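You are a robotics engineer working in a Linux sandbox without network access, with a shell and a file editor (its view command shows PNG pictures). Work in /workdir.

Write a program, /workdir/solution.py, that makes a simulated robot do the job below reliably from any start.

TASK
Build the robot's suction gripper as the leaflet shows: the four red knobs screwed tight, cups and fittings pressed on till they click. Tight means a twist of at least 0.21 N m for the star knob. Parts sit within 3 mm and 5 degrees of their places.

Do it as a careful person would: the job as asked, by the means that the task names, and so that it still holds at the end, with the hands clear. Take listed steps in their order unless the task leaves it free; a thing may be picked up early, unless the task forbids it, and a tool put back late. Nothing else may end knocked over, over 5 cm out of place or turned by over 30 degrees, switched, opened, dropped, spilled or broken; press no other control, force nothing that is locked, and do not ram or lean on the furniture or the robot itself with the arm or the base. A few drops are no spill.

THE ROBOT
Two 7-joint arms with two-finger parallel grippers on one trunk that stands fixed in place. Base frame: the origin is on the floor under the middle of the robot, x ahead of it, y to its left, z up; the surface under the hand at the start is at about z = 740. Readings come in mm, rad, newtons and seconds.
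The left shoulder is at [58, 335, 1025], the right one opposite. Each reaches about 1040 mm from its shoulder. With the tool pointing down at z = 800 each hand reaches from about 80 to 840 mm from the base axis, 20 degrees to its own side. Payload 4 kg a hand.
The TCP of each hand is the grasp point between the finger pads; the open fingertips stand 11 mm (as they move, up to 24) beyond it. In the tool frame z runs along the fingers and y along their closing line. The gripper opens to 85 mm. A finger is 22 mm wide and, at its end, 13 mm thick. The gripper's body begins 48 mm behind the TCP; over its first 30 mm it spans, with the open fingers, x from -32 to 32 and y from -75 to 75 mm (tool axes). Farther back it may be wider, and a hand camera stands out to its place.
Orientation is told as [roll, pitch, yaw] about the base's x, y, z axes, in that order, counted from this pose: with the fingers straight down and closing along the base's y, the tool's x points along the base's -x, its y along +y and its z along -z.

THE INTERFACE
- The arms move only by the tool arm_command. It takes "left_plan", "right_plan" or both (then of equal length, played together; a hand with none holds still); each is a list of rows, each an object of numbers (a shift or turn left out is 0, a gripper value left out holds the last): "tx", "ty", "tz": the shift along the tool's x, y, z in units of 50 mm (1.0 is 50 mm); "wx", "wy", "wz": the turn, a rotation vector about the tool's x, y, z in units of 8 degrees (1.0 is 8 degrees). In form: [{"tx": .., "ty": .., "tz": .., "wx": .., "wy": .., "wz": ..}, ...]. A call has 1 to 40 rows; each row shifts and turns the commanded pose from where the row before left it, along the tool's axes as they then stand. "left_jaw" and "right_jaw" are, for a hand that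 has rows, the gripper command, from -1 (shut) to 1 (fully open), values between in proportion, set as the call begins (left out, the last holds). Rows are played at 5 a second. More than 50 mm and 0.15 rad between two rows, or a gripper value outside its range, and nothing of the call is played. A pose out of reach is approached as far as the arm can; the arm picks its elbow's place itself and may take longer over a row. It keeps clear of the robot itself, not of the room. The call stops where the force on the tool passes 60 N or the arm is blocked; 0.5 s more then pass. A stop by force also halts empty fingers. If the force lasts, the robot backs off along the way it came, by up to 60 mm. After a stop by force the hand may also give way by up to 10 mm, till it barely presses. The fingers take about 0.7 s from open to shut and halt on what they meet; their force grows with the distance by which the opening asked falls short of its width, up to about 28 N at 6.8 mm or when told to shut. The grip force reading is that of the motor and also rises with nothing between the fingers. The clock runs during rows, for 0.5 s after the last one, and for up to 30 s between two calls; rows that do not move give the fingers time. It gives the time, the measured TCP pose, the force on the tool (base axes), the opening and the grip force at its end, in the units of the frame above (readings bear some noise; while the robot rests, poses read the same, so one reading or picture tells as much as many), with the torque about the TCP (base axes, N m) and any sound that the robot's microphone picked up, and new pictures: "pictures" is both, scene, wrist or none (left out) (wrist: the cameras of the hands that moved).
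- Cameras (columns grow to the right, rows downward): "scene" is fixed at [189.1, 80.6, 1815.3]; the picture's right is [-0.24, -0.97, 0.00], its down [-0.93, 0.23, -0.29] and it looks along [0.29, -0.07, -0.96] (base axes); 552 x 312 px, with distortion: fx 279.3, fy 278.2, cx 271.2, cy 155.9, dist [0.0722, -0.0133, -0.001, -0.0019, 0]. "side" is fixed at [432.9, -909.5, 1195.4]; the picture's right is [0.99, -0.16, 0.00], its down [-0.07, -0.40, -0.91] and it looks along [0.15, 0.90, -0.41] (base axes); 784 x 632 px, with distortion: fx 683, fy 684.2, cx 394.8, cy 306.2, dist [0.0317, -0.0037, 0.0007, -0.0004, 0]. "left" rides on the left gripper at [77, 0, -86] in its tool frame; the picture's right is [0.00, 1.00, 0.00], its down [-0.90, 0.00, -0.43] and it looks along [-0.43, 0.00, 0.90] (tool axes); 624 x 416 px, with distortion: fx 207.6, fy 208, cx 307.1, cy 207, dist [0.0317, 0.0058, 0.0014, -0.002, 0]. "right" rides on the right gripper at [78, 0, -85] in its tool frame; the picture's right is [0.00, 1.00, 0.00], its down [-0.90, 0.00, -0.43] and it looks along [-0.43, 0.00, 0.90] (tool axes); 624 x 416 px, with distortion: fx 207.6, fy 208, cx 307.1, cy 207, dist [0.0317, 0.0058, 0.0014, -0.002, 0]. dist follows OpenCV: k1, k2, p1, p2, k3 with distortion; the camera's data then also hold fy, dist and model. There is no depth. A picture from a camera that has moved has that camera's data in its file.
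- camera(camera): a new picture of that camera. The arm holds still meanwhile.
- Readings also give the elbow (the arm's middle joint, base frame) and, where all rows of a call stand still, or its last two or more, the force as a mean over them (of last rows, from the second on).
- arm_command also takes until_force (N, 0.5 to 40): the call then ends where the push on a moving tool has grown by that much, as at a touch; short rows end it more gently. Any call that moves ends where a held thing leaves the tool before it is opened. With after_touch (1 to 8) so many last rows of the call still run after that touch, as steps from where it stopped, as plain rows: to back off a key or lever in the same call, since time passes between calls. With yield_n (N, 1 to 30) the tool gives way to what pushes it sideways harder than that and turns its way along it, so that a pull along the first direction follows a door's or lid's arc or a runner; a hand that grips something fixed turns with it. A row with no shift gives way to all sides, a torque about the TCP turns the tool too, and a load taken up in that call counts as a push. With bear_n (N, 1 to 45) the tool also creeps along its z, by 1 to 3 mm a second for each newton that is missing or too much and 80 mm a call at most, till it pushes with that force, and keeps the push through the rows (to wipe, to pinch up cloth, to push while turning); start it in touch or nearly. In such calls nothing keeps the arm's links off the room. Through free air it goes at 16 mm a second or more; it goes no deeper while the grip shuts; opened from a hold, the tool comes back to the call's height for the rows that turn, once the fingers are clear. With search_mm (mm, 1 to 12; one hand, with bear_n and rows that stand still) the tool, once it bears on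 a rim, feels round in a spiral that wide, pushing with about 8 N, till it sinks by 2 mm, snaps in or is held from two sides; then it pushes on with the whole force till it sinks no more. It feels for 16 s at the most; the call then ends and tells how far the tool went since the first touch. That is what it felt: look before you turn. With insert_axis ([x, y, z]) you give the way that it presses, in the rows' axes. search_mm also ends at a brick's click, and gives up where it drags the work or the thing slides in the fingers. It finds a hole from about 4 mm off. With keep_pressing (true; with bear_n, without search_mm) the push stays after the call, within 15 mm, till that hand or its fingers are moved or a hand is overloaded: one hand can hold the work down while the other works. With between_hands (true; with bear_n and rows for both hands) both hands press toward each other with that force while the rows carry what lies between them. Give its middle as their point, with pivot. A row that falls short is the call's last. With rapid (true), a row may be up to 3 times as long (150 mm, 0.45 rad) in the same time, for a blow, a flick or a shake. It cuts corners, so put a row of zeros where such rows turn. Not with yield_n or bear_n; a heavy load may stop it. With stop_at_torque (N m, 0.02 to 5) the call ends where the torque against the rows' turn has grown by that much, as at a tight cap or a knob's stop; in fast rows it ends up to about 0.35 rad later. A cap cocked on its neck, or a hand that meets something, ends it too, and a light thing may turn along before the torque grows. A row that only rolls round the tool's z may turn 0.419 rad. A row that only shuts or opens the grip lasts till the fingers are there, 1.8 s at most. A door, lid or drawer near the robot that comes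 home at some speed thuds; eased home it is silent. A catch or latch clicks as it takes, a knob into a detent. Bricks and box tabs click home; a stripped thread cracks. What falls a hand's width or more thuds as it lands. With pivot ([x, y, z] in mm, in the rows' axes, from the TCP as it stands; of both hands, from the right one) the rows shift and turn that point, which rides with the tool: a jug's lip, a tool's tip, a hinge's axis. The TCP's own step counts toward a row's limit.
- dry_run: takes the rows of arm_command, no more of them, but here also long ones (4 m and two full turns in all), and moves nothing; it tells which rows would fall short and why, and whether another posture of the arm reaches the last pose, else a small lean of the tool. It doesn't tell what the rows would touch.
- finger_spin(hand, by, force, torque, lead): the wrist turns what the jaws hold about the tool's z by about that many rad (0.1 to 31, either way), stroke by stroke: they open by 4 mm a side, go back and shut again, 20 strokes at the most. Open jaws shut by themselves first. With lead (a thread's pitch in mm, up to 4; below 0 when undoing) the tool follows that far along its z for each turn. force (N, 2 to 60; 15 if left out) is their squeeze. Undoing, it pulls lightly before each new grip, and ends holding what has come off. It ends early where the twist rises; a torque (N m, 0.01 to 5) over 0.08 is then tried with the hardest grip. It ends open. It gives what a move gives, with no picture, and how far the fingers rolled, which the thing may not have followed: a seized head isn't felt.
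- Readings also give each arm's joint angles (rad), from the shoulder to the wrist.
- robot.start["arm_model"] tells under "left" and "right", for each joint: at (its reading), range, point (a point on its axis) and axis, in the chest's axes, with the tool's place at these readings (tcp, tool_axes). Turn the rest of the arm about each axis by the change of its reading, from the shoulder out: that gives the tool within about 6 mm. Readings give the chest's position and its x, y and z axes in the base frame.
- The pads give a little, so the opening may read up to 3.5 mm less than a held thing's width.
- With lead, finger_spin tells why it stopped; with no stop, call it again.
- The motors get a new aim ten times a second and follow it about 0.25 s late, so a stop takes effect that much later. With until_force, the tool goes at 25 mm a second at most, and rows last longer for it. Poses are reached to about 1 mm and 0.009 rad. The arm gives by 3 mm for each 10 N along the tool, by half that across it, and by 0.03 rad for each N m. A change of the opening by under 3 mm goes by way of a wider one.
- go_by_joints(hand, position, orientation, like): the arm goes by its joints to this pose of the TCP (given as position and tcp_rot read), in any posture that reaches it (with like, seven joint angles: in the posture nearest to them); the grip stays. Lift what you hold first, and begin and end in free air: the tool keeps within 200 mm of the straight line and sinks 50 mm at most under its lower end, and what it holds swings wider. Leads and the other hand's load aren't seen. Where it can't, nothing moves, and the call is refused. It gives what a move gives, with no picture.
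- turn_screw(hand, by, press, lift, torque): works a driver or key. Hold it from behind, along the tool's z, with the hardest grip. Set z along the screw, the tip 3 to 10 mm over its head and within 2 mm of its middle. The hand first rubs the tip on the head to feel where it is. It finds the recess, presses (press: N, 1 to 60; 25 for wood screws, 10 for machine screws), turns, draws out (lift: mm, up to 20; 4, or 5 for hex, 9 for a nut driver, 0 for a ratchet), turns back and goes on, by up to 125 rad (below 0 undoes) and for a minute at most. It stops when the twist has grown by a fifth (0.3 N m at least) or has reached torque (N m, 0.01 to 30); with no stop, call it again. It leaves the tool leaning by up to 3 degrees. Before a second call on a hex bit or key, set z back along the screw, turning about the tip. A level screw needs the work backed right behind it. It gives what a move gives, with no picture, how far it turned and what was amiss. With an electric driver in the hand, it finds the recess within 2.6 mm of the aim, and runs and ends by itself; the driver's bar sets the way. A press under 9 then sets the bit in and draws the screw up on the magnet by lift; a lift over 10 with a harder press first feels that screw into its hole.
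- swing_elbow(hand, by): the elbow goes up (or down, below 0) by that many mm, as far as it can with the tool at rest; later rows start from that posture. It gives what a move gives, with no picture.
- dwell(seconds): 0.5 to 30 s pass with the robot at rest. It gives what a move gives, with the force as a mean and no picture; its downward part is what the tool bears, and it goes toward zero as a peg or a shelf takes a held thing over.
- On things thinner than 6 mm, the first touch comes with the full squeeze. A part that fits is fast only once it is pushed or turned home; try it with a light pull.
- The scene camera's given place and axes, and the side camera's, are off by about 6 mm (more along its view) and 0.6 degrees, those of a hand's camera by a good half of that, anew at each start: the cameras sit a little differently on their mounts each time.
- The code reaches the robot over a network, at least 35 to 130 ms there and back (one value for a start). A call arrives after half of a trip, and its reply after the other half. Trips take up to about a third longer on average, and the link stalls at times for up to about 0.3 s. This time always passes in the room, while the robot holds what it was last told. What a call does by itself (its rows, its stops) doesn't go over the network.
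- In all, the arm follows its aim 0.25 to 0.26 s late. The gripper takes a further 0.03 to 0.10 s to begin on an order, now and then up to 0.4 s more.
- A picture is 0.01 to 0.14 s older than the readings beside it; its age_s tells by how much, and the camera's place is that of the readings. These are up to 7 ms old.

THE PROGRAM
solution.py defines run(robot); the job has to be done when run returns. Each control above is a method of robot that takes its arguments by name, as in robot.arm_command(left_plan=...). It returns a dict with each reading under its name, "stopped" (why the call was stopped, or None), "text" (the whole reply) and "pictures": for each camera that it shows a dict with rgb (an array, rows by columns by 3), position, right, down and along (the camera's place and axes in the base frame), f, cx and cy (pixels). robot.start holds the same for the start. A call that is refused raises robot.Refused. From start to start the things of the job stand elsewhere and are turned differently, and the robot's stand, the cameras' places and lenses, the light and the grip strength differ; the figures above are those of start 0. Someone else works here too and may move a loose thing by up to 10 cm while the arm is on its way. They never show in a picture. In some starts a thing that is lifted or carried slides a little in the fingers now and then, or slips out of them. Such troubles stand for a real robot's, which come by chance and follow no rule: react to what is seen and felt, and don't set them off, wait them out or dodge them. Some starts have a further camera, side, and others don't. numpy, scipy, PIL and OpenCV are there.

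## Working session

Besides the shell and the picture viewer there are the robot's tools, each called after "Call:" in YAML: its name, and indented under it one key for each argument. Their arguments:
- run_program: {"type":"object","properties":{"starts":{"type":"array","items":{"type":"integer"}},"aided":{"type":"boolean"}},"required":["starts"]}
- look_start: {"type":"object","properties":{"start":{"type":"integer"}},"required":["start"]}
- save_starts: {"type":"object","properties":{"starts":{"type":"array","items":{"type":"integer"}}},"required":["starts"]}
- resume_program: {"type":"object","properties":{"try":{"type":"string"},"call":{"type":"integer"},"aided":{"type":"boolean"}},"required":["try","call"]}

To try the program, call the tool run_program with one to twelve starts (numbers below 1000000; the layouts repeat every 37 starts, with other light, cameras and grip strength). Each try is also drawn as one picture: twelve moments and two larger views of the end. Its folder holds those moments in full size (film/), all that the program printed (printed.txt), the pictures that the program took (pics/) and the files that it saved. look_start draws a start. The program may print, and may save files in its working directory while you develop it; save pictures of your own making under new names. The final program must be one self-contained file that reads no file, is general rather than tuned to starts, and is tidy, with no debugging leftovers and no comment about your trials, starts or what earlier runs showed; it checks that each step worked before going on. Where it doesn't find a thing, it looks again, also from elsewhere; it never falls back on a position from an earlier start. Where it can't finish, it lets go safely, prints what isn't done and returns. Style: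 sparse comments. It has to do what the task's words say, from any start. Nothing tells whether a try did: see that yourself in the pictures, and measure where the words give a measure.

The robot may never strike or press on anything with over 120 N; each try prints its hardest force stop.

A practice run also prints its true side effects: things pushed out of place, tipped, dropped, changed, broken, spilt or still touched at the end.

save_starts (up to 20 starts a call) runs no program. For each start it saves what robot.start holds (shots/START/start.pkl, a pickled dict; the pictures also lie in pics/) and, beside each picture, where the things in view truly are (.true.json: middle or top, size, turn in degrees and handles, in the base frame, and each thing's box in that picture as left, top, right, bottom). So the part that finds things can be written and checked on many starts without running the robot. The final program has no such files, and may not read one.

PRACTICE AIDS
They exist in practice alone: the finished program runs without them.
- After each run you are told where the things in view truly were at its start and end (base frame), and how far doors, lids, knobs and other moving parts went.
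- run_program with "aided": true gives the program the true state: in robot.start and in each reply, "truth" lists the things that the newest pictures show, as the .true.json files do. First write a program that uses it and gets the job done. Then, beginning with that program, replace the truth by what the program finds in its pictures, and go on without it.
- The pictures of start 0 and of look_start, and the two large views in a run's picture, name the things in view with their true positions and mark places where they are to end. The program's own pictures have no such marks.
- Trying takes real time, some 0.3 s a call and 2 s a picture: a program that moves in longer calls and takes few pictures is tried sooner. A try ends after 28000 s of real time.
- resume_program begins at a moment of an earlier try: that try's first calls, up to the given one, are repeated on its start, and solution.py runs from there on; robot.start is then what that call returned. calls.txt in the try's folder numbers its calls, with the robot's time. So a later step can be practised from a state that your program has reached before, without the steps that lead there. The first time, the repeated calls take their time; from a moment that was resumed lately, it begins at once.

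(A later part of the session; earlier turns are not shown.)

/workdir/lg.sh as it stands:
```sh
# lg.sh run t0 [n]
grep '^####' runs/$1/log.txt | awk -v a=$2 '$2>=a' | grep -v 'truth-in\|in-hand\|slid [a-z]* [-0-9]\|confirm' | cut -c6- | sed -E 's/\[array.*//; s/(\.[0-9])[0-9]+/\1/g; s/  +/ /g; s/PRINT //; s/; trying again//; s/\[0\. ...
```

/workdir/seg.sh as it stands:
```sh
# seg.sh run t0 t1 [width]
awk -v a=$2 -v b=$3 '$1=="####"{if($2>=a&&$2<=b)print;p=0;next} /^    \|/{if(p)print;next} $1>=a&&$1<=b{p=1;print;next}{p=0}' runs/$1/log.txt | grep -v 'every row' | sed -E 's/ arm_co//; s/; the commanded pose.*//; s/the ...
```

Call:
run_program:
  starts: [152,186,190,160,161,162,163,164,165,166,167,168]
  aided: true

```text
start 152: the program ran to its end; ended at 1666 s after 731 calls; force stops 0; side effects: none; picture: runs/029_start152/film.png
truly, at the start (base frame, mm): gripper boom middle [577.0, 127.0, 755.0], turned 141.0 degrees; gripper boom middle [789.0, -14.0, 755.0], turned -92.0 degrees; gripper boom middle [657.0, 244.0, 755.0], turned 148.0 degrees; gripper boom middle [747.0, 107.0, 755.0], turned 11.0 degrees; star knob middle [705.0, -8.0, 750.0], turned -169.0 degrees; bellows cup middle [710.0, -455.0, 755.0], turned 3.0 degrees; star knob middle [468.0, -16.0, 750.0], turned 178.0 degrees; bellows cup middle [480.0, -415.0, 755.0], turned -151.0 degrees; star knob middle [518.0, -34.0, 750.0], turned 147.0 degrees; bellows cup middle [638.0, -359.0, 755.0], turned 114.0 degrees; star knob middle [716.0, -63.0, 750.0], turned -75.0 degrees; bellows cup middle [690.0, -294.0, 755.0], turned -78.0 degrees; vacuum filter middle [554.0, -305.0, 761.0], turned -71.0 degrees; vacuum ejector middle [537.0, -559.0, 760.0], turned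 -91.0 degrees; exhaust silencer middle [474.0, -111.0, 759.0], turned 99.0 degrees; panel sensor middle [734.0, -195.0, 763.0], turned 132.0 degrees
truly, at the end (base frame, mm): gripper boom middle [689.0, -130.0, 815.0], turned -45.0 degrees; gripper boom middle [531.0, 29.0, 815.0], turned 135.0 degrees; gripper boom middle [689.0, 28.0, 815.0], turned 45.0 degrees; gripper boom middle [531.0, -129.0, 815.0], turned -135.0 degrees; star knob middle [557.0, -103.0, 826.0], turned -53.0 degrees; bellows cup middle [504.0, -157.0, 836.0], turned 33.0 degrees; star knob middle [663.0, 3.0, 826.0], turned -125.0 degrees; bellows cup middle [503.0, 57.0, 836.0], turned -106.0 degrees; star knob middle [663.0, -103.0, 826.0], turned -109.0 degrees; bellows cup middle [717.0, -157.0, 836.0], turned 144.0 degrees; star knob middle [557.0, 3.0, 826.0], turned 22.0 degrees; bellows cup middle [716.0, 56.0, 836.0], turned -63.0 degrees; vacuum filter middle [670.0, -50.0, 821.0], turned -26.0 degrees; vacuum ejector middle [610.0, -50.0, 821.0], turned -90.0 degrees; exhaust silencer middle [610.0, -68.0, 851.0], turned 154.0 degrees; panel sensor middle [550.0, -50.0, 824.0], turned 177.0 degrees
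the boom slipped out of the fingers; trying again.
the boom is not as it was; trying again.
The gripper is built.
real 1782 sim 1666 cpu 140

start 186: the program ran to its end; ended at 2201 s after 947 calls; force stops 0; side effects: grip knob2 is still touched; picture: runs/029_start186/film.png
truly, at the start (base frame, mm): gripper boom middle [264.0, 697.0, 755.0], turned -101.0 degrees; gripper boom middle [399.0, 555.0, 755.0], turned 48.0 degrees; gripper boom middle [583.0, 592.0, 755.0], turned 169.0 degrees; gripper boom middle [473.0, 879.0, 755.0], turned 16.0 degrees; star knob middle [484.0, 707.0, 750.0], turned 33.0 degrees; bellows cup middle [277.0, 506.0, 755.0], turned -96.0 degrees; star knob middle [226.0, 575.0, 750.0], turned 147.0 degrees; bellows cup middle [428.0, 153.0, 755.0], turned -157.0 degrees; star knob middle [280.0, 422.0, 750.0], turned -50.0 degrees; bellows cup middle [368.0, 74.0, 755.0], turned 97.0 degrees; star knob middle [530.0, 537.0, 750.0], turned 157.0 degrees; bellows cup middle [594.0, 395.0, 755.0], turned 101.0 degrees; vacuum filter middle [314.0, -77.0, 761.0], turned -4.0 degrees; vacuum ejector middle [689.0, 121.0, 760.0], turned 179.0 degrees; exhaust silencer middle [497.0, 290.0, 759.0], turned -91.0 degrees; panel sensor middle [407.0, 291.0, 763.0], turned -10.0 degrees
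truly, at the end (base frame, mm): gripper boom middle [331.0, 480.0, 815.0], turned 135.0 degrees; gripper boom middle [489.0, 479.0, 815.0], turned 45.0 degrees; gripper boom middle [331.0, 320.0, 815.0], turned -135.0 degrees; gripper boom middle [489.0, 321.0, 815.0], turned -45.0 degrees; star knob middle [357.0, 453.0, 826.0], turned 101.0 degrees; bellows cup middle [325.0, 625.0, 755.0], turned -81.0 degrees; star knob middle [463.0, 347.0, 826.0], turned -140.0 degrees; bellows cup middle [428.0, 153.0, 755.0], turned -157.0 degrees; star knob middle [89.0, 259.0, 754.0], turned -111.0 degrees; bellows cup middle [368.0, 74.0, 755.0], turned 97.0 degrees; star knob middle [463.0, 453.0, 826.0], turned -125.0 degrees; bellows cup middle [594.0, 395.0, 755.0], turned 101.0 degrees; vacuum filter middle [314.0, -77.0, 761.0], turned -4.0 degrees; vacuum ejector middle [689.0, 121.0, 760.0], turned 179.0 degrees; exhaust silencer middle [526.0, 200.0, 759.0], turned -61.0 degrees; small electronic module middle [330.0, -825.0, 763.0], turned -90.0 degrees
the knob slipped out of the fingers; trying again.
the boom slid in the fingers; trying again.
no knob was found; trying again.
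no knob was found; trying again.
no knob was found; trying again.
no knob was found; trying again.
no knob was found; trying again.
no knob was found; trying again.
no knob was found; trying again.
no knob was found; trying again.
    ^^^^^^^^^^^^^^^^^^^^^^^^^^^^^^^
SystemError: time limit

real 2386 sim 2201 cpu 184

start 190: the program ran to its end; ended at 1415 s after 631 calls; force stops 0; side effects: none; picture: runs/029_start190/film.png
truly, at the start (base frame, mm): gripper boom middle [274.0, 313.0, 755.0], turned 87.0 degrees; gripper boom middle [390.0, 331.0, 755.0], turned -36.0 degrees; gripper boom middle [416.0, 191.0, 755.0], turned 47.0 degrees; gripper boom middle [647.0, 257.0, 755.0], turned 50.0 degrees; star knob middle [264.0, 46.0, 750.0], turned 4.0 degrees; bellows cup middle [521.0, -170.0, 755.0], turned -134.0 degrees; star knob middle [301.0, 134.0, 750.0], turned -37.0 degrees; bellows cup middle [269.0, -236.0, 755.0], turned -26.0 degrees; star knob middle [310.0, -67.0, 750.0], turned -10.0 degrees; bellows cup middle [533.0, 9.0, 755.0], turned 133.0 degrees; star knob middle [533.0, 75.0, 750.0], turned -171.0 degrees; bellows cup middle [486.0, -79.0, 755.0], turned 177.0 degrees; vacuum filter middle [372.0, -349.0, 761.0], turned -46.0 degrees; vacuum ejector middle [362.0, -148.0, 760.0], turned 169.0 degrees; exhaust silencer middle [247.0, -83.0, 759.0], turned -128.0 degrees; panel sensor middle [554.0, -393.0, 763.0], turned 23.0 degrees
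truly, at the end (base frame, mm): gripper boom middle [331.0, 79.0, 815.0], turned 135.0 degrees; gripper boom middle [332.0, -79.0, 815.0], turned -135.0 degrees; gripper boom middle [490.0, 79.0, 815.0], turned 45.0 degrees; gripper boom middle [489.0, -78.0, 815.0], turned -45.0 degrees; star knob middle [463.0, -53.0, 826.0], turned 53.0 degrees; bellows cup middle [517.0, -106.0, 836.0], turned -119.0 degrees; star knob middle [357.0, 53.0, 826.0], turned 52.0 degrees; bellows cup middle [303.0, 106.0, 836.0], turned 5.0 degrees; star knob middle [357.0, -53.0, 826.0], turned 29.0 degrees; bellows cup middle [518.0, 107.0, 836.0], turned 103.0 degrees; star knob middle [463.0, 53.0, 826.0], turned -71.0 degrees; bellows cup middle [304.0, -107.0, 836.0], turned 117.0 degrees; vacuum filter middle [470.0, 0.0, 821.0], turned 14.0 degrees; vacuum ejector middle [410.0, 0.0, 821.0], turned -90.0 degrees; exhaust silencer middle [410.0, -18.0, 851.0], turned -129.0 degrees; panel sensor middle [350.0, 0.0, 824.0], turned 75.0 degrees
the knob was not gripped; trying again.
the ejector was not gripped; trying again.
the ejector was not gripped; trying again.
The gripper is built.
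real 1530 sim 1415 cpu 92

start 160: the program ran to its end; ended at 1141 s after 493 calls; force stops 0; side effects: none; picture: runs/029_start160/film.png
truly, at the start (base frame, mm): gripper boom middle [630.0, 108.0, 755.0], turned -51.0 degrees; gripper boom middle [515.0, 68.0, 755.0], turned -36.0 degrees; gripper boom middle [512.0, 294.0, 755.0], turned -132.0 degrees; gripper boom middle [676.0, 242.0, 755.0], turned -53.0 degrees; star knob middle [424.0, 286.0, 750.0], turned -155.0 degrees; bellows cup middle [637.0, -253.0, 755.0], turned -24.0 degrees; star knob middle [534.0, 181.0, 750.0], turned 78.0 degrees; bellows cup middle [747.0, -135.0, 755.0], turned -37.0 degrees; star knob middle [761.0, 230.0, 750.0], turned 68.0 degrees; bellows cup middle [435.0, -52.0, 755.0], turned 130.0 degrees; star knob middle [399.0, 131.0, 750.0], turned -13.0 degrees; bellows cup middle [751.0, 28.0, 755.0], turned 46.0 degrees; vacuum filter middle [620.0, -194.0, 761.0], turned -99.0 degrees; vacuum ejector middle [465.0, -265.0, 760.0], turned -163.0 degrees; exhaust silencer middle [747.0, -312.0, 759.0], turned -48.0 degrees; panel sensor middle [419.0, -423.0, 763.0], turned 79.0 degrees
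truly, at the end (base frame, mm): gripper boom middle [638.0, 29.0, 815.0], turned 45.0 degrees; gripper boom middle [481.0, -129.0, 815.0], turned -135.0 degrees; gripper boom middle [481.0, 30.0, 815.0], turned 135.0 degrees; gripper boom middle [639.0, -129.0, 815.0], turned -45.0 degrees; star knob middle [507.0, 3.0, 826.0], turned -69.0 degrees; bellows cup middle [454.0, -157.0, 836.0], turned 52.0 degrees; star knob middle [613.0, 3.0, 826.0], turned 171.0 degrees; bellows cup middle [667.0, -156.0, 836.0], turned -37.0 degrees; star knob middle [507.0, -103.0, 826.0], turned 102.0 degrees; bellows cup middle [454.0, 57.0, 836.0], turned 176.0 degrees; star knob middle [613.0, -103.0, 826.0], turned 1.0 degrees; bellows cup middle [666.0, 57.0, 836.0], turned 46.0 degrees; vacuum filter middle [620.0, -50.0, 821.0], turned -113.0 degrees; vacuum ejector middle [560.0, -50.0, 821.0], turned -90.0 degrees; exhaust silencer middle [560.0, -68.0, 851.0], turned -31.0 degrees; panel sensor middle [500.0, -50.0, 824.0], turned 124.0 degrees
The gripper is built.
real 1293 sim 1141 cpu 65

start 161: the program ran to its end; ended at 2201 s after 983 calls; force stops 0; side effects: none; picture: runs/029_start161/film.png
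truly, at the start (base frame, mm): gripper boom middle [710.0, 385.0, 755.0], turned 101.0 degrees; gripper boom middle [552.0, 118.0, 755.0], turned -165.0 degrees; gripper boom middle [867.0, 248.0, 755.0], turned 36.0 degrees; gripper boom middle [705.0, 157.0, 755.0], turned 129.0 degrees; star knob middle [552.0, 327.0, 750.0], turned -12.0 degrees; bellows cup middle [501.0, -43.0, 755.0], turned -134.0 degrees; star knob middle [461.0, 364.0, 750.0], turned 152.0 degrees; bellows cup middle [708.0, -106.0, 755.0], turned -49.0 degrees; star knob middle [430.0, 77.0, 750.0], turned 151.0 degrees; bellows cup middle [567.0, -225.0, 755.0], turned -137.0 degrees; star knob middle [551.0, 208.0, 750.0], turned 122.0 degrees; bellows cup middle [781.0, -38.0, 755.0], turned -4.0 degrees; vacuum filter middle [441.0, -394.0, 761.0], turned 138.0 degrees; vacuum ejector middle [770.0, -167.0, 760.0], turned -178.0 degrees; exhaust silencer middle [706.0, -287.0, 759.0], turned -1.0 degrees; panel sensor middle [527.0, -444.0, 763.0], turned 46.0 degrees
truly, at the end (base frame, mm): gripper boom middle [530.0, 79.0, 815.0], turned 136.0 degrees; gripper boom middle [531.0, -79.0, 815.0], turned -135.0 degrees; gripper boom middle [690.0, -79.0, 815.0], turned -44.0 degrees; gripper boom middle [689.0, 80.0, 815.0], turned 45.0 degrees; star knob middle [557.0, 53.0, 826.0], turned 55.0 degrees; bellows cup middle [502.0, 106.0, 836.0], turned -103.0 degrees; star knob middle [557.0, -53.0, 826.0], turned -125.0 degrees; bellows cup middle [718.0, -106.0, 836.0], turned -34.0 degrees; star knob middle [663.0, -53.0, 826.0], turned -110.0 degrees; bellows cup middle [503.0, -107.0, 836.0], turned -121.0 degrees; star knob middle [663.0, 53.0, 826.0], turned 179.0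 degrees; bellows cup middle [716.0, 107.0, 836.0], turned -34.0 degrees; vacuum filter middle [670.0, 0.0, 821.0], turned -162.0 degrees; vacuum ejector middle [610.0, 0.0, 821.0], turned -90.0 degrees; exhaust silencer middle [558.0, -280.0, 759.0], turned -97.0 degrees; panel sensor middle [527.0, -444.0, 763.0], turned 46.0 degrees
the filter is not as it was; trying again.
the silencer did not go onto its pin; trying again.
the silencer slipped out of the fingers.
the silencer is not as it was; trying again.
the silencer is not as it was; trying again.
no silencer was found; trying again.
the silencer is not as it was; trying again.
    ^^^^^^^^^^^^^^^^^^^^^^^^^^^^^^^
SystemError: time limit

real 2261 sim 2201 cpu 279

start 162: the program ran to its end; ended at 1365 s after 628 calls; force stops 0; side effects: none; picture: runs/029_start162/film.png
truly, at the start (base frame, mm): gripper boom middle [474.0, 255.0, 755.0], turned 83.0 degrees; gripper boom middle [379.0, 160.0, 755.0], turned 160.0 degrees; gripper boom middle [579.0, 361.0, 755.0], turned -85.0 degrees; gripper boom middle [571.0, 221.0, 755.0], turned -90.0 degrees; star knob middle [311.0, 36.0, 750.0], turned -177.0 degrees; bellows cup middle [403.0, 23.0, 755.0], turned 50.0 degrees; star knob middle [502.0, 123.0, 750.0], turned -84.0 degrees; bellows cup middle [467.0, -124.0, 755.0], turned -72.0 degrees; star knob middle [664.0, 156.0, 750.0], turned -125.0 degrees; bellows cup middle [707.0, 28.0, 755.0], turned 114.0 degrees; star knob middle [385.0, 345.0, 750.0], turned 174.0 degrees; bellows cup middle [618.0, 94.0, 755.0], turned 0.0 degrees; vacuum filter middle [395.0, -58.0, 761.0], turned -5.0 degrees; vacuum ejector middle [585.0, -330.0, 760.0], turned 16.0 degrees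; exhaust silencer middle [404.0, 97.0, 759.0], turned 164.0 degrees; panel sensor middle [549.0, -174.0, 763.0], turned 25.0 degrees
truly, at the end (base frame, mm): gripper boom middle [430.0, 79.0, 815.0], turned 135.0 degrees; gripper boom middle [589.0, -78.0, 815.0], turned -45.0 degrees; gripper boom middle [431.0, -79.0, 815.0], turned -135.0 degrees; gripper boom middle [588.0, 79.0, 815.0], turned 46.0 degrees; star knob middle [457.0, 53.0, 826.0], turned -74.0 degrees; bellows cup middle [404.0, -107.0, 836.0], turned 20.0 degrees; star knob middle [563.0, 53.0, 826.0], turned 46.0 degrees; bellows cup middle [617.0, -106.0, 836.0], turned -147.0 degrees; star knob middle [563.0, -53.0, 826.0], turned -78.0 degrees; bellows cup middle [616.0, 107.0, 836.0], turned 115.0 degrees; star knob middle [457.0, -53.0, 826.0], turned -136.0 degrees; bellows cup middle [402.0, 107.0, 836.0], turned -45.0 degrees; vacuum filter middle [570.0, 0.0, 821.0], turned 25.0 degrees; vacuum ejector middle [510.0, 0.0, 821.0], turned -89.0 degrees; exhaust silencer middle [510.0, -18.0, 851.0], turned 125.0 degrees; panel sensor middle [450.0, 0.0, 824.0], turned 42.0 degrees
the ejector is not as it was; trying again.
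the ejector slid in the fingers; trying again.
the sensor slid in the fingers; trying again.
The gripper is built.
real 1544 sim 1365 cpu 91

start 163: the program ran to its end; ended at 1429 s after 650 calls; force stops 0; side effects: none; picture: runs/029_start163/film.png
truly, at the start (base frame, mm): gripper boom middle [571.0, 322.0, 755.0], turned -152.0 degrees; gripper boom middle [782.0, 118.0, 755.0], turned -74.0 degrees; gripper boom middle [782.0, 279.0, 755.0], turned -99.0 degrees; gripper boom middle [681.0, 204.0, 755.0], turned 53.0 degrees; star knob middle [493.0, 45.0, 750.0], turned -23.0 degrees; bellows cup middle [573.0, -387.0, 755.0], turned 152.0 degrees; star knob middle [691.0, 81.0, 750.0], turned -164.0 degrees; bellows cup middle [502.0, -34.0, 755.0], turned 112.0 degrees; star knob middle [526.0, 111.0, 750.0], turned -91.0 degrees; bellows cup middle [741.0, -395.0, 755.0], turned -28.0 degrees; star knob middle [449.0, 144.0, 750.0], turned -85.0 degrees; bellows cup middle [591.0, -190.0, 755.0], turned 173.0 degrees; vacuum filter middle [439.0, -389.0, 761.0], turned 120.0 degrees; vacuum ejector middle [730.0, -300.0, 760.0], turned 81.0 degrees; exhaust silencer middle [527.0, -334.0, 759.0], turned 175.0 degrees; panel sensor middle [507.0, -234.0, 763.0], turned 150.0 degrees
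truly, at the end (base frame, mm): gripper boom middle [530.0, -129.0, 815.0], turned -136.0 degrees; gripper boom middle [690.0, 29.0, 815.0], turned 45.0 degrees; gripper boom middle [532.0, 29.0, 815.0], turned 134.0 degrees; gripper boom middle [689.0, -129.0, 815.0], turned -45.0 degrees; star knob middle [557.0, -103.0, 826.0], turned 58.0 degrees; bellows cup middle [504.0, 57.0, 836.0], turned -163.0 degrees; star knob middle [557.0, 3.0, 826.0], turned -65.0 degrees; bellows cup middle [717.0, 57.0, 836.0], turned 118.0 degrees; star knob middle [663.0, 3.0, 826.0], turned 67.0 degrees; bellows cup middle [716.0, -157.0, 836.0], turned 1.0 degrees; star knob middle [663.0, -103.0, 826.0], turned 1.0 degrees; bellows cup middle [502.0, -156.0, 836.0], turned 160.0 degrees; vacuum filter middle [670.0, -50.0, 821.0], turned 180.0 degrees; vacuum ejector middle [610.0, -50.0, 821.0], turned -90.0 degrees; exhaust silencer middle [610.0, -68.0, 851.0], turned -172.0 degrees; panel sensor middle [550.0, -50.0, 824.0], turned 149.0 degrees
the boom slid in the fingers; trying again.
the cup was not gripped; trying again.
the filter is not as it was; trying again.
The gripper is built.
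real 1590 sim 1429 cpu 106

start 164: the program ran to its end; ended at 1562 s after 685 calls; force stops 0; side effects: none; picture: runs/029_start164/film.png
truly, at the start (base frame, mm): gripper boom middle [677.0, 254.0, 755.0], turned 101.0 degrees; gripper boom middle [756.0, -17.0, 755.0], turned -28.0 degrees; gripper boom middle [577.0, 285.0, 755.0], turned 5.0 degrees; gripper boom middle [655.0, 88.0, 755.0], turned 10.0 degrees; star knob middle [606.0, 156.0, 750.0], turned -173.0 degrees; bellows cup middle [502.0, -399.0, 755.0], turned -154.0 degrees; star knob middle [679.0, 155.0, 750.0], turned 25.0 degrees; star knob middle [731.0, -208.0, 750.0], turned -22.0 degrees; bellows cup middle [494.0, -482.0, 755.0], turned 114.0 degrees; star knob middle [798.0, -97.0, 750.0], turned -25.0 degrees; bellows cup middle [781.0, -273.0, 755.0], turned 117.0 degrees; vacuum filter middle [809.0, -165.0, 761.0], turned -14.0 degrees; vacuum ejector middle [770.0, -392.0, 760.0], turned 67.0 degrees; exhaust silencer middle [538.0, -265.0, 759.0], turned -28.0 degrees; panel sensor middle [554.0, -559.0, 763.0], turned 59.0 degrees
truly, at the end (base frame, mm): gripper boom middle [689.0, -21.0, 815.0], turned 45.0 degrees; gripper boom middle [530.0, -179.0, 815.0], turned -135.0 degrees; gripper boom middle [531.0, -22.0, 815.0], turned 135.0 degrees; gripper boom middle [690.0, -179.0, 815.0], turned -45.0 degrees; star knob middle [557.0, -47.0, 826.0], turned -75.0 degrees; bellows cup middle [717.0, -207.0, 836.0], turned -138.0 degrees; star knob middle [663.0, -47.0, 826.0], turned 63.0 degrees; bellows cup middle [503.0, 6.0, 836.0], turned 84.0 degrees; star knob middle [663.0, -153.0, 826.0], turned 124.0 degrees; bellows cup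 middle [503.0, -207.0, 836.0], turned 160.0 degrees; star knob middle [557.0, -153.0, 826.0], turned 40.0 degrees; bellows cup middle [716.0, 6.0, 836.0], turned 148.0 degrees; vacuum filter middle [670.0, -100.0, 821.0], turned 48.0 degrees; vacuum ejector middle [610.0, -100.0, 821.0], turned -89.0 degrees; exhaust silencer middle [610.0, -118.0, 851.0], turned 33.0 degrees; panel sensor middle [550.0, -100.0, 824.0], turned 120.0 degrees
the knob is not as it was; trying again.
the boom did not go onto its stud; trying again.
The gripper is built.
real 1756 sim 1562 cpu 138

start 165: the program ran to its end; ended at 1442 s after 615 calls; force stops 0; side effects: none; picture: runs/029_start165/film.png
truly, at the start (base frame, mm): gripper boom middle [613.0, 317.0, 755.0], turned -47.0 degrees; gripper boom middle [736.0, 326.0, 755.0], turned 3.0 degrees; gripper boom middle [751.0, 460.0, 755.0], turned -79.0 degrees; gripper boom middle [482.0, 323.0, 755.0], turned -168.0 degrees; star knob middle [816.0, 129.0, 750.0], turned 19.0 degrees; bellows cup middle [531.0, -10.0, 755.0], turned 0.0 degrees; star knob middle [483.0, 51.0, 750.0], turned 82.0 degrees; bellows cup middle [682.0, 93.0, 755.0], turned 101.0 degrees; star knob middle [782.0, 58.0, 750.0], turned 75.0 degrees; bellows cup middle [595.0, -276.0, 755.0], turned -143.0 degrees; star knob middle [586.0, 218.0, 750.0], turned 119.0 degrees; bellows cup middle [580.0, -145.0, 755.0], turned -120.0 degrees; vacuum filter middle [485.0, -178.0, 761.0], turned 147.0 degrees; vacuum ejector middle [705.0, -270.0, 760.0], turned 143.0 degrees; exhaust silencer middle [472.0, -263.0, 759.0], turned 156.0 degrees; panel sensor middle [803.0, -220.0, 763.0], turned 99.0 degrees
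truly, at the end (base frame, mm): gripper boom middle [689.0, -30.0, 815.0], turned -45.0 degrees; gripper boom middle [689.0, 129.0, 815.0], turned 45.0 degrees; gripper boom middle [531.0, -30.0, 815.0], turned -135.0 degrees; gripper boom middle [532.0, 129.0, 815.0], turned 134.0 degrees; star knob middle [557.0, -3.0, 826.0], turned 111.0 degrees; bellows cup middle [504.0, 157.0, 836.0], turned 16.0 degrees; star knob middle [557.0, 103.0, 826.0], turned -127.0 degrees; bellows cup middle [717.0, 157.0, 836.0], turned 54.0 degrees; star knob middle [663.0, -3.0, 826.0], turned -174.0 degrees; bellows cup middle [503.0, -57.0, 836.0], turned -113.0 degrees; star knob middle [663.0, 103.0, 826.0], turned -113.0 degrees; bellows cup middle [717.0, -58.0, 836.0], turned 1.0 degrees; vacuum filter middle [670.0, 50.0, 821.0], turned 147.0 degrees; vacuum ejector middle [610.0, 50.0, 821.0], turned -90.0 degrees; exhaust silencer middle [610.0, 32.0, 851.0], turned -171.0 degrees; panel sensor middle [550.0, 50.0, 824.0], turned -22.0 degrees
The gripper is built.
real 1591 sim 1442 cpu 96

start 166: the program ran to its end; ended at 1485 s after 683 calls; force stops 0; side effects: none; picture: runs/029_start166/film.png
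truly, at the start (base frame, mm): gripper boom middle [414.0, 174.0, 755.0], turned 84.0 degrees; gripper boom middle [468.0, 35.0, 755.0], turned 175.0 degrees; gripper boom middle [563.0, 99.0, 755.0], turned 21.0 degrees; gripper boom middle [666.0, -54.0, 755.0], turned -8.0 degrees; star knob middle [707.0, 57.0, 750.0], turned -136.0 degrees; bellows cup middle [520.0, -621.0, 755.0], turned -154.0 degrees; star knob middle [553.0, 229.0, 750.0], turned -175.0 degrees; bellows cup middle [535.0, -52.0, 755.0], turned -165.0 degrees; star knob middle [411.0, -161.0, 750.0], turned -5.0 degrees; bellows cup middle [690.0, -143.0, 755.0], turned -143.0 degrees; star knob middle [854.0, 164.0, 750.0], turned -168.0 degrees; bellows cup middle [476.0, -501.0, 755.0], turned 21.0 degrees; vacuum filter middle [413.0, -328.0, 761.0], turned -9.0 degrees; vacuum ejector middle [504.0, -274.0, 760.0], turned -90.0 degrees; exhaust silencer middle [550.0, -268.0, 759.0], turned -124.0 degrees; panel sensor middle [626.0, -444.0, 763.0], turned 11.0 degrees
truly, at the end (base frame, mm): gripper boom middle [481.0, -229.0, 815.0], turned -134.0 degrees; gripper boom middle [481.0, -71.0, 815.0], turned 135.0 degrees; gripper boom middle [640.0, -71.0, 815.0], turned 45.0 degrees; gripper boom middle [639.0, -229.0, 815.0], turned -45.0 degrees; star knob middle [613.0, -97.0, 826.0], turned -124.0 degrees; bellows cup middle [454.0, -257.0, 836.0], turned -109.0 degrees; star knob middle [507.0, -97.0, 826.0], turned -123.0 degrees; bellows cup middle [454.0, -44.0, 836.0], turned -165.0 degrees; star knob middle [613.0, -203.0, 826.0], turned 112.0 degrees; bellows cup middle [667.0, -44.0, 836.0], turned -113.0 degrees; star knob middle [507.0, -203.0, 826.0], turned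 -36.0 degrees; bellows cup middle [667.0, -256.0, 836.0], turned 50.0 degrees; vacuum filter middle [620.0, -150.0, 821.0], turned 36.0 degrees; vacuum ejector middle [560.0, -150.0, 821.0], turned -89.0 degrees; exhaust silencer middle [560.0, -168.0, 851.0], turned -21.0 degrees; panel sensor middle [500.0, -150.0, 824.0], turned 55.0 degrees
the knob is not as it was; trying again.
the knob did not go onto its pin; trying again.
The gripper is built.
real 1637 sim 1485 cpu 88

start 167: the program ran to its end; ended at 1216 s after 539 calls; force stops 0; side effects: none; picture: runs/029_start167/film.png
truly, at the start (base frame, mm): gripper boom middle [760.0, 301.0, 755.0], turned 174.0 degrees; gripper boom middle [601.0, 224.0, 755.0], turned 55.0 degrees; gripper boom middle [746.0, -55.0, 755.0], turned -90.0 degrees; gripper boom middle [826.0, 175.0, 755.0], turned 116.0 degrees; star knob middle [719.0, 130.0, 750.0], turned -175.0 degrees; bellows cup middle [494.0, -508.0, 755.0], turned 109.0 degrees; star knob middle [494.0, 25.0, 750.0], turned -178.0 degrees; bellows cup middle [595.0, -506.0, 755.0], turned 14.0 degrees; star knob middle [422.0, 129.0, 750.0], turned -64.0 degrees; bellows cup middle [481.0, -251.0, 755.0], turned -41.0 degrees; star knob middle [553.0, 41.0, 750.0], turned -125.0 degrees; bellows cup middle [667.0, -246.0, 755.0], turned -159.0 degrees; vacuum filter middle [621.0, -313.0, 761.0], turned 147.0 degrees; vacuum ejector middle [779.0, -441.0, 760.0], turned 6.0 degrees; exhaust silencer middle [465.0, -159.0, 759.0], turned 69.0 degrees; panel sensor middle [758.0, -208.0, 763.0], turned 28.0 degrees
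truly, at the end (base frame, mm): gripper boom middle [530.0, -179.0, 815.0], turned -136.0 degrees; gripper boom middle [690.0, -20.0, 815.0], turned 45.0 degrees; gripper boom middle [690.0, -179.0, 815.0], turned -45.0 degrees; gripper boom middle [531.0, -22.0, 815.0], turned 135.0 degrees; star knob middle [557.0, -153.0, 826.0], turned -82.0 degrees; bellows cup middle [504.0, 6.0, 836.0], turned 169.0 degrees; star knob middle [663.0, -153.0, 826.0], turned -137.0 degrees; bellows cup middle [502.0, -206.0, 836.0], turned 60.0 degrees; star knob middle [557.0, -47.0, 826.0], turned 14.0 degrees; bellows cup middle [718.0, -207.0, 836.0], turned -72.0 degrees; star knob middle [663.0, -47.0, 826.0], turned -54.0 degrees; bellows cup middle [717.0, 7.0, 836.0], turned 172.0 degrees; vacuum filter middle [670.0, -100.0, 821.0], turned -168.0 degrees; vacuum ejector middle [610.0, -100.0, 821.0], turned -90.0 degrees; exhaust silencer middle [610.0, -118.0, 851.0], turned 112.0 degrees; panel sensor middle [550.0, -100.0, 824.0], turned 58.0 degrees
The gripper is built.
real 1430 sim 1216 cpu 84

start 168: the program ran to its end; ended at 1091 s after 492 calls; force stops 0; side effects: none; picture: runs/029_start168/film.png
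truly, at the start (base frame, mm): gripper boom middle [426.0, 162.0, 755.0], turned -97.0 degrees; gripper boom middle [517.0, 221.0, 755.0], turned -51.0 degrees; gripper boom middle [713.0, 209.0, 755.0], turned 119.0 degrees; gripper boom middle [594.0, 386.0, 755.0], turned -164.0 degrees; star knob middle [489.0, 135.0, 750.0], turned -21.0 degrees; bellows cup middle [530.0, -397.0, 755.0], turned -77.0 degrees; star knob middle [621.0, 295.0, 750.0], turned 66.0 degrees; bellows cup middle [545.0, -510.0, 755.0], turned 90.0 degrees; star knob middle [627.0, 222.0, 750.0], turned 106.0 degrees; bellows cup middle [357.0, 45.0, 755.0], turned -161.0 degrees; star knob middle [664.0, -109.0, 750.0], turned 124.0 degrees; bellows cup middle [683.0, -213.0, 755.0], turned 125.0 degrees; vacuum filter middle [492.0, -253.0, 761.0], turned -138.0 degrees; vacuum ejector middle [453.0, -159.0, 760.0], turned -96.0 degrees; exhaust silencer middle [384.0, -112.0, 759.0], turned 174.0 degrees; panel sensor middle [581.0, -282.0, 763.0], turned 179.0 degrees
truly, at the end (base frame, mm): gripper boom middle [589.0, -79.0, 815.0], turned -45.0 degrees; gripper boom middle [589.0, 79.0, 815.0], turned 45.0 degrees; gripper boom middle [431.0, 80.0, 815.0], turned 135.0 degrees; gripper boom middle [431.0, -80.0, 815.0], turned -135.0 degrees; star knob middle [563.0, 53.0, 826.0], turned 141.0 degrees; bellows cup middle [403.0, 107.0, 836.0], turned -17.0 degrees; star knob middle [457.0, -53.0, 826.0], turned 96.0 degrees; bellows cup middle [404.0, -107.0, 836.0], turned 149.0 degrees; star knob middle [457.0, 53.0, 826.0], turned 172.0 degrees; bellows cup middle [617.0, 106.0, 836.0], turned 169.0 degrees; star knob middle [563.0, -53.0, 826.0], turned -109.0 degrees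; bellows cup middle [617.0, -106.0, 836.0], turned 140.0 degrees; vacuum filter middle [570.0, 0.0, 821.0], turned -93.0 degrees; vacuum ejector middle [510.0, 0.0, 821.0], turned -90.0 degrees; exhaust silencer middle [510.0, -18.0, 851.0], turned 171.0 degrees; panel sensor middle [450.0, 0.0, 824.0], turned -150.0 degrees
The gripper is built.
real 1245 sim 1091 cpu 68
```

```bash
cd /workdir; sh lg.sh 029_start186 0 22; echo ...; sh lg.sh 029_start186 2000 14; echo; sh lg.sh 029_start161 1130 60
```

```text
66 > knob [120.0 136.5 10.] blocked 5
92 pick knob left cost 0.2 lean 0 
113 > cup [-133.2 106.6 15.] blocked 4
118 pick cup left cost 0.4 lean 10 
139 > knob [-130.1 21.5 10.] blocked 3
145 pick knob left cost 1.6 lean 10 
159 forget knob [-130.4 23.1 9.9]
159 knob slipped out of the fingers.
292 > silencer [87.2 -110.7 19.] blocked 2
297 pick silencer left cost 0.5 lean 10 
319 > sensor [-4.1 -107.0 23.5] blocked 1
323 pick sensor left cost 1.4 lean 30 [-14.1 -14.1 0.]
346 > boom [-10.9 154.8 9.4] blocked 0
352 pick boom left cost 0.7 lean 0 
371 touch [-0.7 0.7 5.7] [1.6 -1. -0.6]
382 touch [0.0 -0.2 -0.1] [0. 3.6 3.6]
387 mounted boom 0.8 0.6
387 > boom [61.4 479.8 9.4] blocked 0
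391 pick boom left cost 0.7 lean 0 
412 touch [0.1 -0.0 0.1] [1.5 -1.7 0.9]
418 mounted boom 0.8 0.6
418 > boom [-145.6 297.3 9.4] blocked 0
...
2044 no knob was found.
2194 no knob was found.
2201 ^^^^^^^^^^^^^^^^^^^^^^^^^^^^^^^
2201 real 2386 sim 2201 cpu 184

1131 touch [-0.3 -1.0 0.4] [-0.4 -3.8 -0.5]
1135 mounted filter 0.5 0.0
1135 > ejector [163.2 -198.8 20.5] blocked 0
1139 pick ejector right cost 3.4 lean 11 
1159 touch [0.3 1.0 8.9] [0. -0.1 -0.2]
1165 press [0.1 -1.4 0.1] 1
1169 mounted ejector 0.9 1.0
1169 > silencer [94.9 -288.0 19.] blocked 0
1172 pick silencer right cost 0.0 lean 0 
1189 touch [0.5 -0.1 7.8] [-0.7 0.8 0.4]
1192 touch [1.8 -1.2 10.2] [0.7 -0.1 0.4]
1195 touch [1.3 0.0 8.9] [-1.3 0.8 0.8]
1198 touch [-0.9 0.2 7.8] [0.9 0.1 -0.1]
1200 touch [-0.8 -0.5 8.] [0.3 1.7 1.3]
1203 touch [-0.0 -2.5 9.9] [0. 0.3 0.]
1206 touch [0.8 -1.7 9.8] [-0.8 0.4 -0.6]
1209 touch [3.4 -0.9 10.] [0.9 0.9 0.2]
1212 touch [0.7 -0.1 8.] [-0.7 1.7 1.2]
1215 touch [1.2 0.9 8.8] [-0.8 -0.1 0.2]
1217 touch [-1.3 0.7 8.6] [0.6 -0.6 0.2]
1220 touch [-1.2 0.1 8.8] [0.5 -0.2 0.6]
1222 touch [-0.5 -2.4 9.9] [-0.2 0.7 1.1]
1225 touch [-1.5 -3.4 9.9] [0.3 0. 0.4]
1228 touch [1.4 -4.2 10.] [0.1 0. 0.5]
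1231 touch [2.2 -3.3 9.9] [-0.1 -0.1 0.5]
1233 silencer did not go onto its pin.
1238 forget silencer [93.1 -285.3 18.9]
1238 silencer slipped out of the fingers.
1246 found silencer [-55.7 -282.0 19.] 0.2
1254 settle silencer 137.2 137.2 153.9 [0. 0. -1.] [0.0 0.0 -1.] 
1254 > silencer [-55.2 -280.3 19.] blocked 1
1266 pick silencer left cost 3.2 lean 50 
1268 forget silencer [-55.2 -280.3 19.]
1268 silencer is not as it was.
1282 found silencer [-55.4 -278.0 19.] 0.1
1293 settle silencer 188.0 188.0 209.4 [0. 0. -1.] [0.0 0.0 -1.] 
1293 > silencer [-54.4 -281.3 19.] blocked 1
1305 pick silencer left cost 3.2 lean 50 
1308 forget silencer [-54.4 -281.3 19.]
1308 silencer is not as it was.
1317 found silencer [-11.3 -285.6 8.7] 0.1
1330 forget silencer [-11.3 -285.6 8.7]
1344 found silencer [-12.3 45.9 68.7] 0.1
1353 forget silencer [-12.3 45.9 68.7]
1374 found silencer [-69.9 -68.1 96.7] 0.1
1389 settle silencer -16.7 -16.7 0.0 [0. 0. -1.] [-0.1 0.0 -0.9] 
1389 forget silencer [-58.6 -47.9 94.0]
1568 no silencer was found.
1682 found silencer [-25.2 91.8 68.7] 0.1
1696 forget silencer [-25.2 91.8 68.7]
1865 found silencer [-58.1 -280.1 19.] 0.0
1876 settle silencer -221.8 -221.8 -210.3 [0. 0. -1.] [0.0 -0.0 -1.] 
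1876 forget silencer [-55.3 -280.6 19.]
1880 found silencer [-55.7 -279.8 19.] 0.3
1889 settle silencer 255.9 255.9 296.8 [0. 0. -1.] [0.0 0.1 -0.9] 
1889 > silencer [-54.8 -280.4 19.] blocked 1
1902 pick silencer left cost 3.2 lean 40 
1905 forget silencer [-54.8 -280.4 19.]
1905 silencer is not as it was.
1914 found silencer [-40.4 -95.6 68.7] 0.1
```

```bash
cd /workdir; sh seg.sh 029_start161 1183 1201 150 | head -24; sh seg.sh 029_start161 1231 1270 130 | grep -v '^    '; cat q27.py
```

```text
1183.3 r n8 {} p[609.4,-19.4,900.3] r[0.0,0.005,-2.349] F[-0.2,-0.8,0.2] Tz-0.01 w16.6 v93
1184.3 r n2 {'pictures': 'wrist'} p[609.1,-19.1,899.8] r[-0.002,0.005,-2.349] F[0.3,0.4,0.2] Tz-0.05 w16.6 v93
#### 1184 slid silencer 1136 0.0 [ 6.1  6.1 11.8 12.8 18.3 17.9]
#### 1184 truth-in-hand (tool axes) [-0.54 -0.1  -0.6 ]
1185.6 r n3 {'until_force': 5} p[609.3,-18.0,886.9] r[0.005,-0.002,-2.349] F[-0.1,-0.7,-0.5] Tz0.01 w16.6 v94
1186.4 r n1 {'until_force': 5} p[610.4,-18.4,884.9] r[0.004,-0.002,-2.349] F[-0.2,0.4,-0.4] Tz0.0 w16.6 v94
1187.2 r n1 {'until_force': 5} p[610.3,-18.3,881.7] r[0.004,-0.002,-2.349] F[-0.3,0.7,-0.1] Tz-0.01 w16.6 v94
1187.9 r n1 {} p[611.2,-19.4,882.3] r[0.004,-0.002,-2.349] F[0.5,-0.6,0.5] Tz-0.02 w16.6 v94
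1189.4 r n3 {'until_force': 3} p[610.2,-18.4,878.2] r[0.004,-0.002,-2.349] F[-0.7,0.8,0.4] Tz-0.03 w16.6 v94
    | stopped in row 3 : TOUCH
#### 1189 touch [ 0.51 -0.15  7.8 ] [-0.7  0.8  0.4]
1190.2 r n1 {} p[610.7,-19.6,883.1] r[0.005,0.0,-2.349] F[-0.8,0.0,-0.4] Tz-0.01 w16.6 v94
1190.9 r n1 {} p[611.7,-19.6,882.7] r[0.004,-0.002,-2.349] F[-0.7,-0.2,0.1] Tz-0.03 w16.6 v94
1192.2 r n3 {'until_force': 3} p[611.5,-19.5,880.6] r[0.004,-0.002,-2.349] F[0.7,-0.1,0.4] Tz0.0 w16.6 v94
    | stopped in row 3 : TOUCH
#### 1192 touch [ 1.81 -1.25 10.2 ] [ 0.7 -0.1  0.4]
1192.9 r n1 {} p[611.8,-18.4,884.0] r[0.005,0.0,-2.349] F[-0.4,-1.3,0.0] Tz-0.04 w16.6 v94
1193.7 r n1 {} p[611.7,-17.6,884.0] r[0.004,-0.002,-2.349] F[-0.6,0.1,0.5] Tz0.0 w16.6 v94
1195.1 r n3 {'until_force': 3} p[611.0,-18.2,879.3] r[0.004,-0.002,-2.349] F[-1.3,0.8,0.8] Tz-0.04 w16.6 v94
    | stopped in row 3 : TOUCH
#### 1195 touch [1.31 0.05 8.9 ] [-1.3  0.8  0.8]
1195.8 r n1 {} p[611.5,-18.0,883.7] r[0.005,0.0,-2.349] F[-0.6,0.2,-0.9] Tz-0.02 w16.6 v94
1196.6 r n1 {} p[609.2,-17.9,882.8] r[0.004,-0.002,-2.349] F[0.8,-0.4,-0.1] Tz0.0 w16.6 v94
1197.8 r n3 {'until_force': 3} p[608.7,-18.0,878.2] r[0.005,0.0,-2.349] F[0.9,0.1,-0.1] Tz0.02 w16.6 v94
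#### 1231 touch [ 2.21 -3.35  9.9 ] [-0.1 -0.1  0.5]
1231.7 r n1 {} p[612.0,-20.6,883.7] r[0.005,0.0,-2.349] F[0.2,-0.3,0.4] Tz0.01 w16.6 v94
1232.9 r n2 {'until_force': 10} p[611.3,-20.8,898.9] r[0.005,0.0,-2.349] F[-0.6,0.8,0.4] Tz0.01 w16.6 v94
#### 1233 PRINT the silencer did not go onto its pin; trying again.
1236.4 r n12 {} p[604.9,-228.2,805.2] r[0.005,0.0,-2.608] F[0.2,0.0,-0.4] Tz-0.01 w0.2 v94
1237.5 r n1 {'right_jaw': -0.27} p[604.9,-228.2,805.2] r[0.005,0.0,-2.608] F[-0.4,-1.0,-0.1] Tz0.01 w30.7 v94
#### 1238 PRINT forget silencer [  93.14 -285.39   18.99]
#### 1238 PRINT the silencer slipped out of the fingers.
1239.5 r n3 {} p[609.6,-224.9,838.5] r[-0.003,-0.002,-2.276] F[1.0,-0.4,0.6] Tz-0.03 w30.7 v94
1240.6 r n1 {'right_jaw': 1.0} p[609.7,-225.0,838.4] r[-0.003,-0.002,-2.276] F[1.2,-0.3,0.4] Tz-0.01 w85.3 v94
1241.6 r n2 {'pictures': 'wrist'} p[609.8,-225.0,838.5] r[-0.003,-0.002,-2.276] F[1.0,-0.3,0.9] Tz0.04 w85.3 v94
1244.7 r n6 {} p[645.8,-304.0,865.9] r[0.007,0.0,-1.54] F[-0.1,-0.5,0.0] Tz0.04 w85.3 v95
1245.6 r n2 {'pictures': 'wrist'} p[645.7,-303.9,866.3] r[0.007,-0.002,-1.543] F[-0.4,0.3,0.0] Tz0.02 w85.3 v95
#### 1246 PRINT found silencer [ -55.78 -282.08   19.  ] 0.24
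1249.2 r n10 {} p[575.3,-293.1,849.1] r[-0.004,-0.003,-2.785] F[-0.1,-0.8,-0.3] Tz-0.04 w85.3 v96
1250.1 r n2 {'pictures': 'wrist'} p[575.4,-293.0,849.1] r[-0.004,-0.003,-2.787] F[-0.4,-0.4,-0.2] Tz-0.02 w85.3 v96
1253.0 r n9 {} p[481.7,-257.4,842.2] r[0.098,-0.11,-1.814] F[-0.1,-0.8,0.2] Tz0.01 w85.3 v97
1253.9 r n2 {'pictures': 'wrist'} p[482.2,-257.4,841.8] r[0.098,-0.11,-1.815] F[1.1,-0.3,-0.2] Tz0.01 w85.3 v97
#### 1254 settle silencer 137.27074318634226 137.27074318634226 153.94369831809288 [ 0.  0. -1.] [ 0.03  0.03 -1.  ] [array([  0.6
#### 1254 step silencer silencer [ -55.27 -280.36   19.  ] blocked 1
1258.9 r n12 {} p[382.4,-635.0,1089.2] r[-0.004,-0.002,-2.749] F[0.3,0.2,0.3] Tz0.02 w85.3 v98
1266.2 l n32 {} p[503.0,-229.9,811.8] r[-0.004,0.869,2.351] F[-0.2,-0.3,0.3] Tz0.0 w53.1 v98
#### 1266 pick silencer left cost 3.2 lean 50 [0. 0. 0.]
1267.2 l n1 {'left_jaw': -0.39} p[503.0,-230.0,811.8] r[-0.004,0.869,2.351] F[0.5,-0.2,0.8] Tz0.01 w26.4 v98
1268.2 l n2 {'pictures': 'wrist'} p[503.0,-230.0,811.9] r[-0.004,0.869,2.351] F[0.1,0.5,0.5] Tz0.0 w26.4 v98
#### 1268 confirm silencer 0.46 1.00
#### 1268 PRINT forget silencer [ -55.27 -280.36   19.  ]
#### 1268 PRINT the silencer is not as it was; trying again.
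# q27.py run vN vN ... : show saved views side by side with true parts overlaid
from q7 import *
r=sys.argv[1];V,w=setup(r);out=[]
for a in sys.argv[2:]:
    i=int(a[1:]) if a[0]=='v' else vat(r,float(a));v=V[i];im=cv2.resize(v.rgb[:,:,::-1],None,fx=1,fy=1)
    for p in true_parts(r,i):
        if v.shows(p.middle):
            c=v.project(p.middle);cv2.circle(im,tuple(c.astype(int)),2,(0,255,0),-1)
    cv2.putText(im,str(i),(5,20),0,.7,(0,0,255),2);out.append(im)
while len(out)%2: out.append(out[0]*0)
cv2.imwrite('v/a.png',np.vstack([np.hstack(out[k:k+2]) for k in range(0,len(out),2)]))
```

```bash
cd /workdir; python q27.py 029_start161 v94 v95 v96 v98
```

```text
(no output)
```

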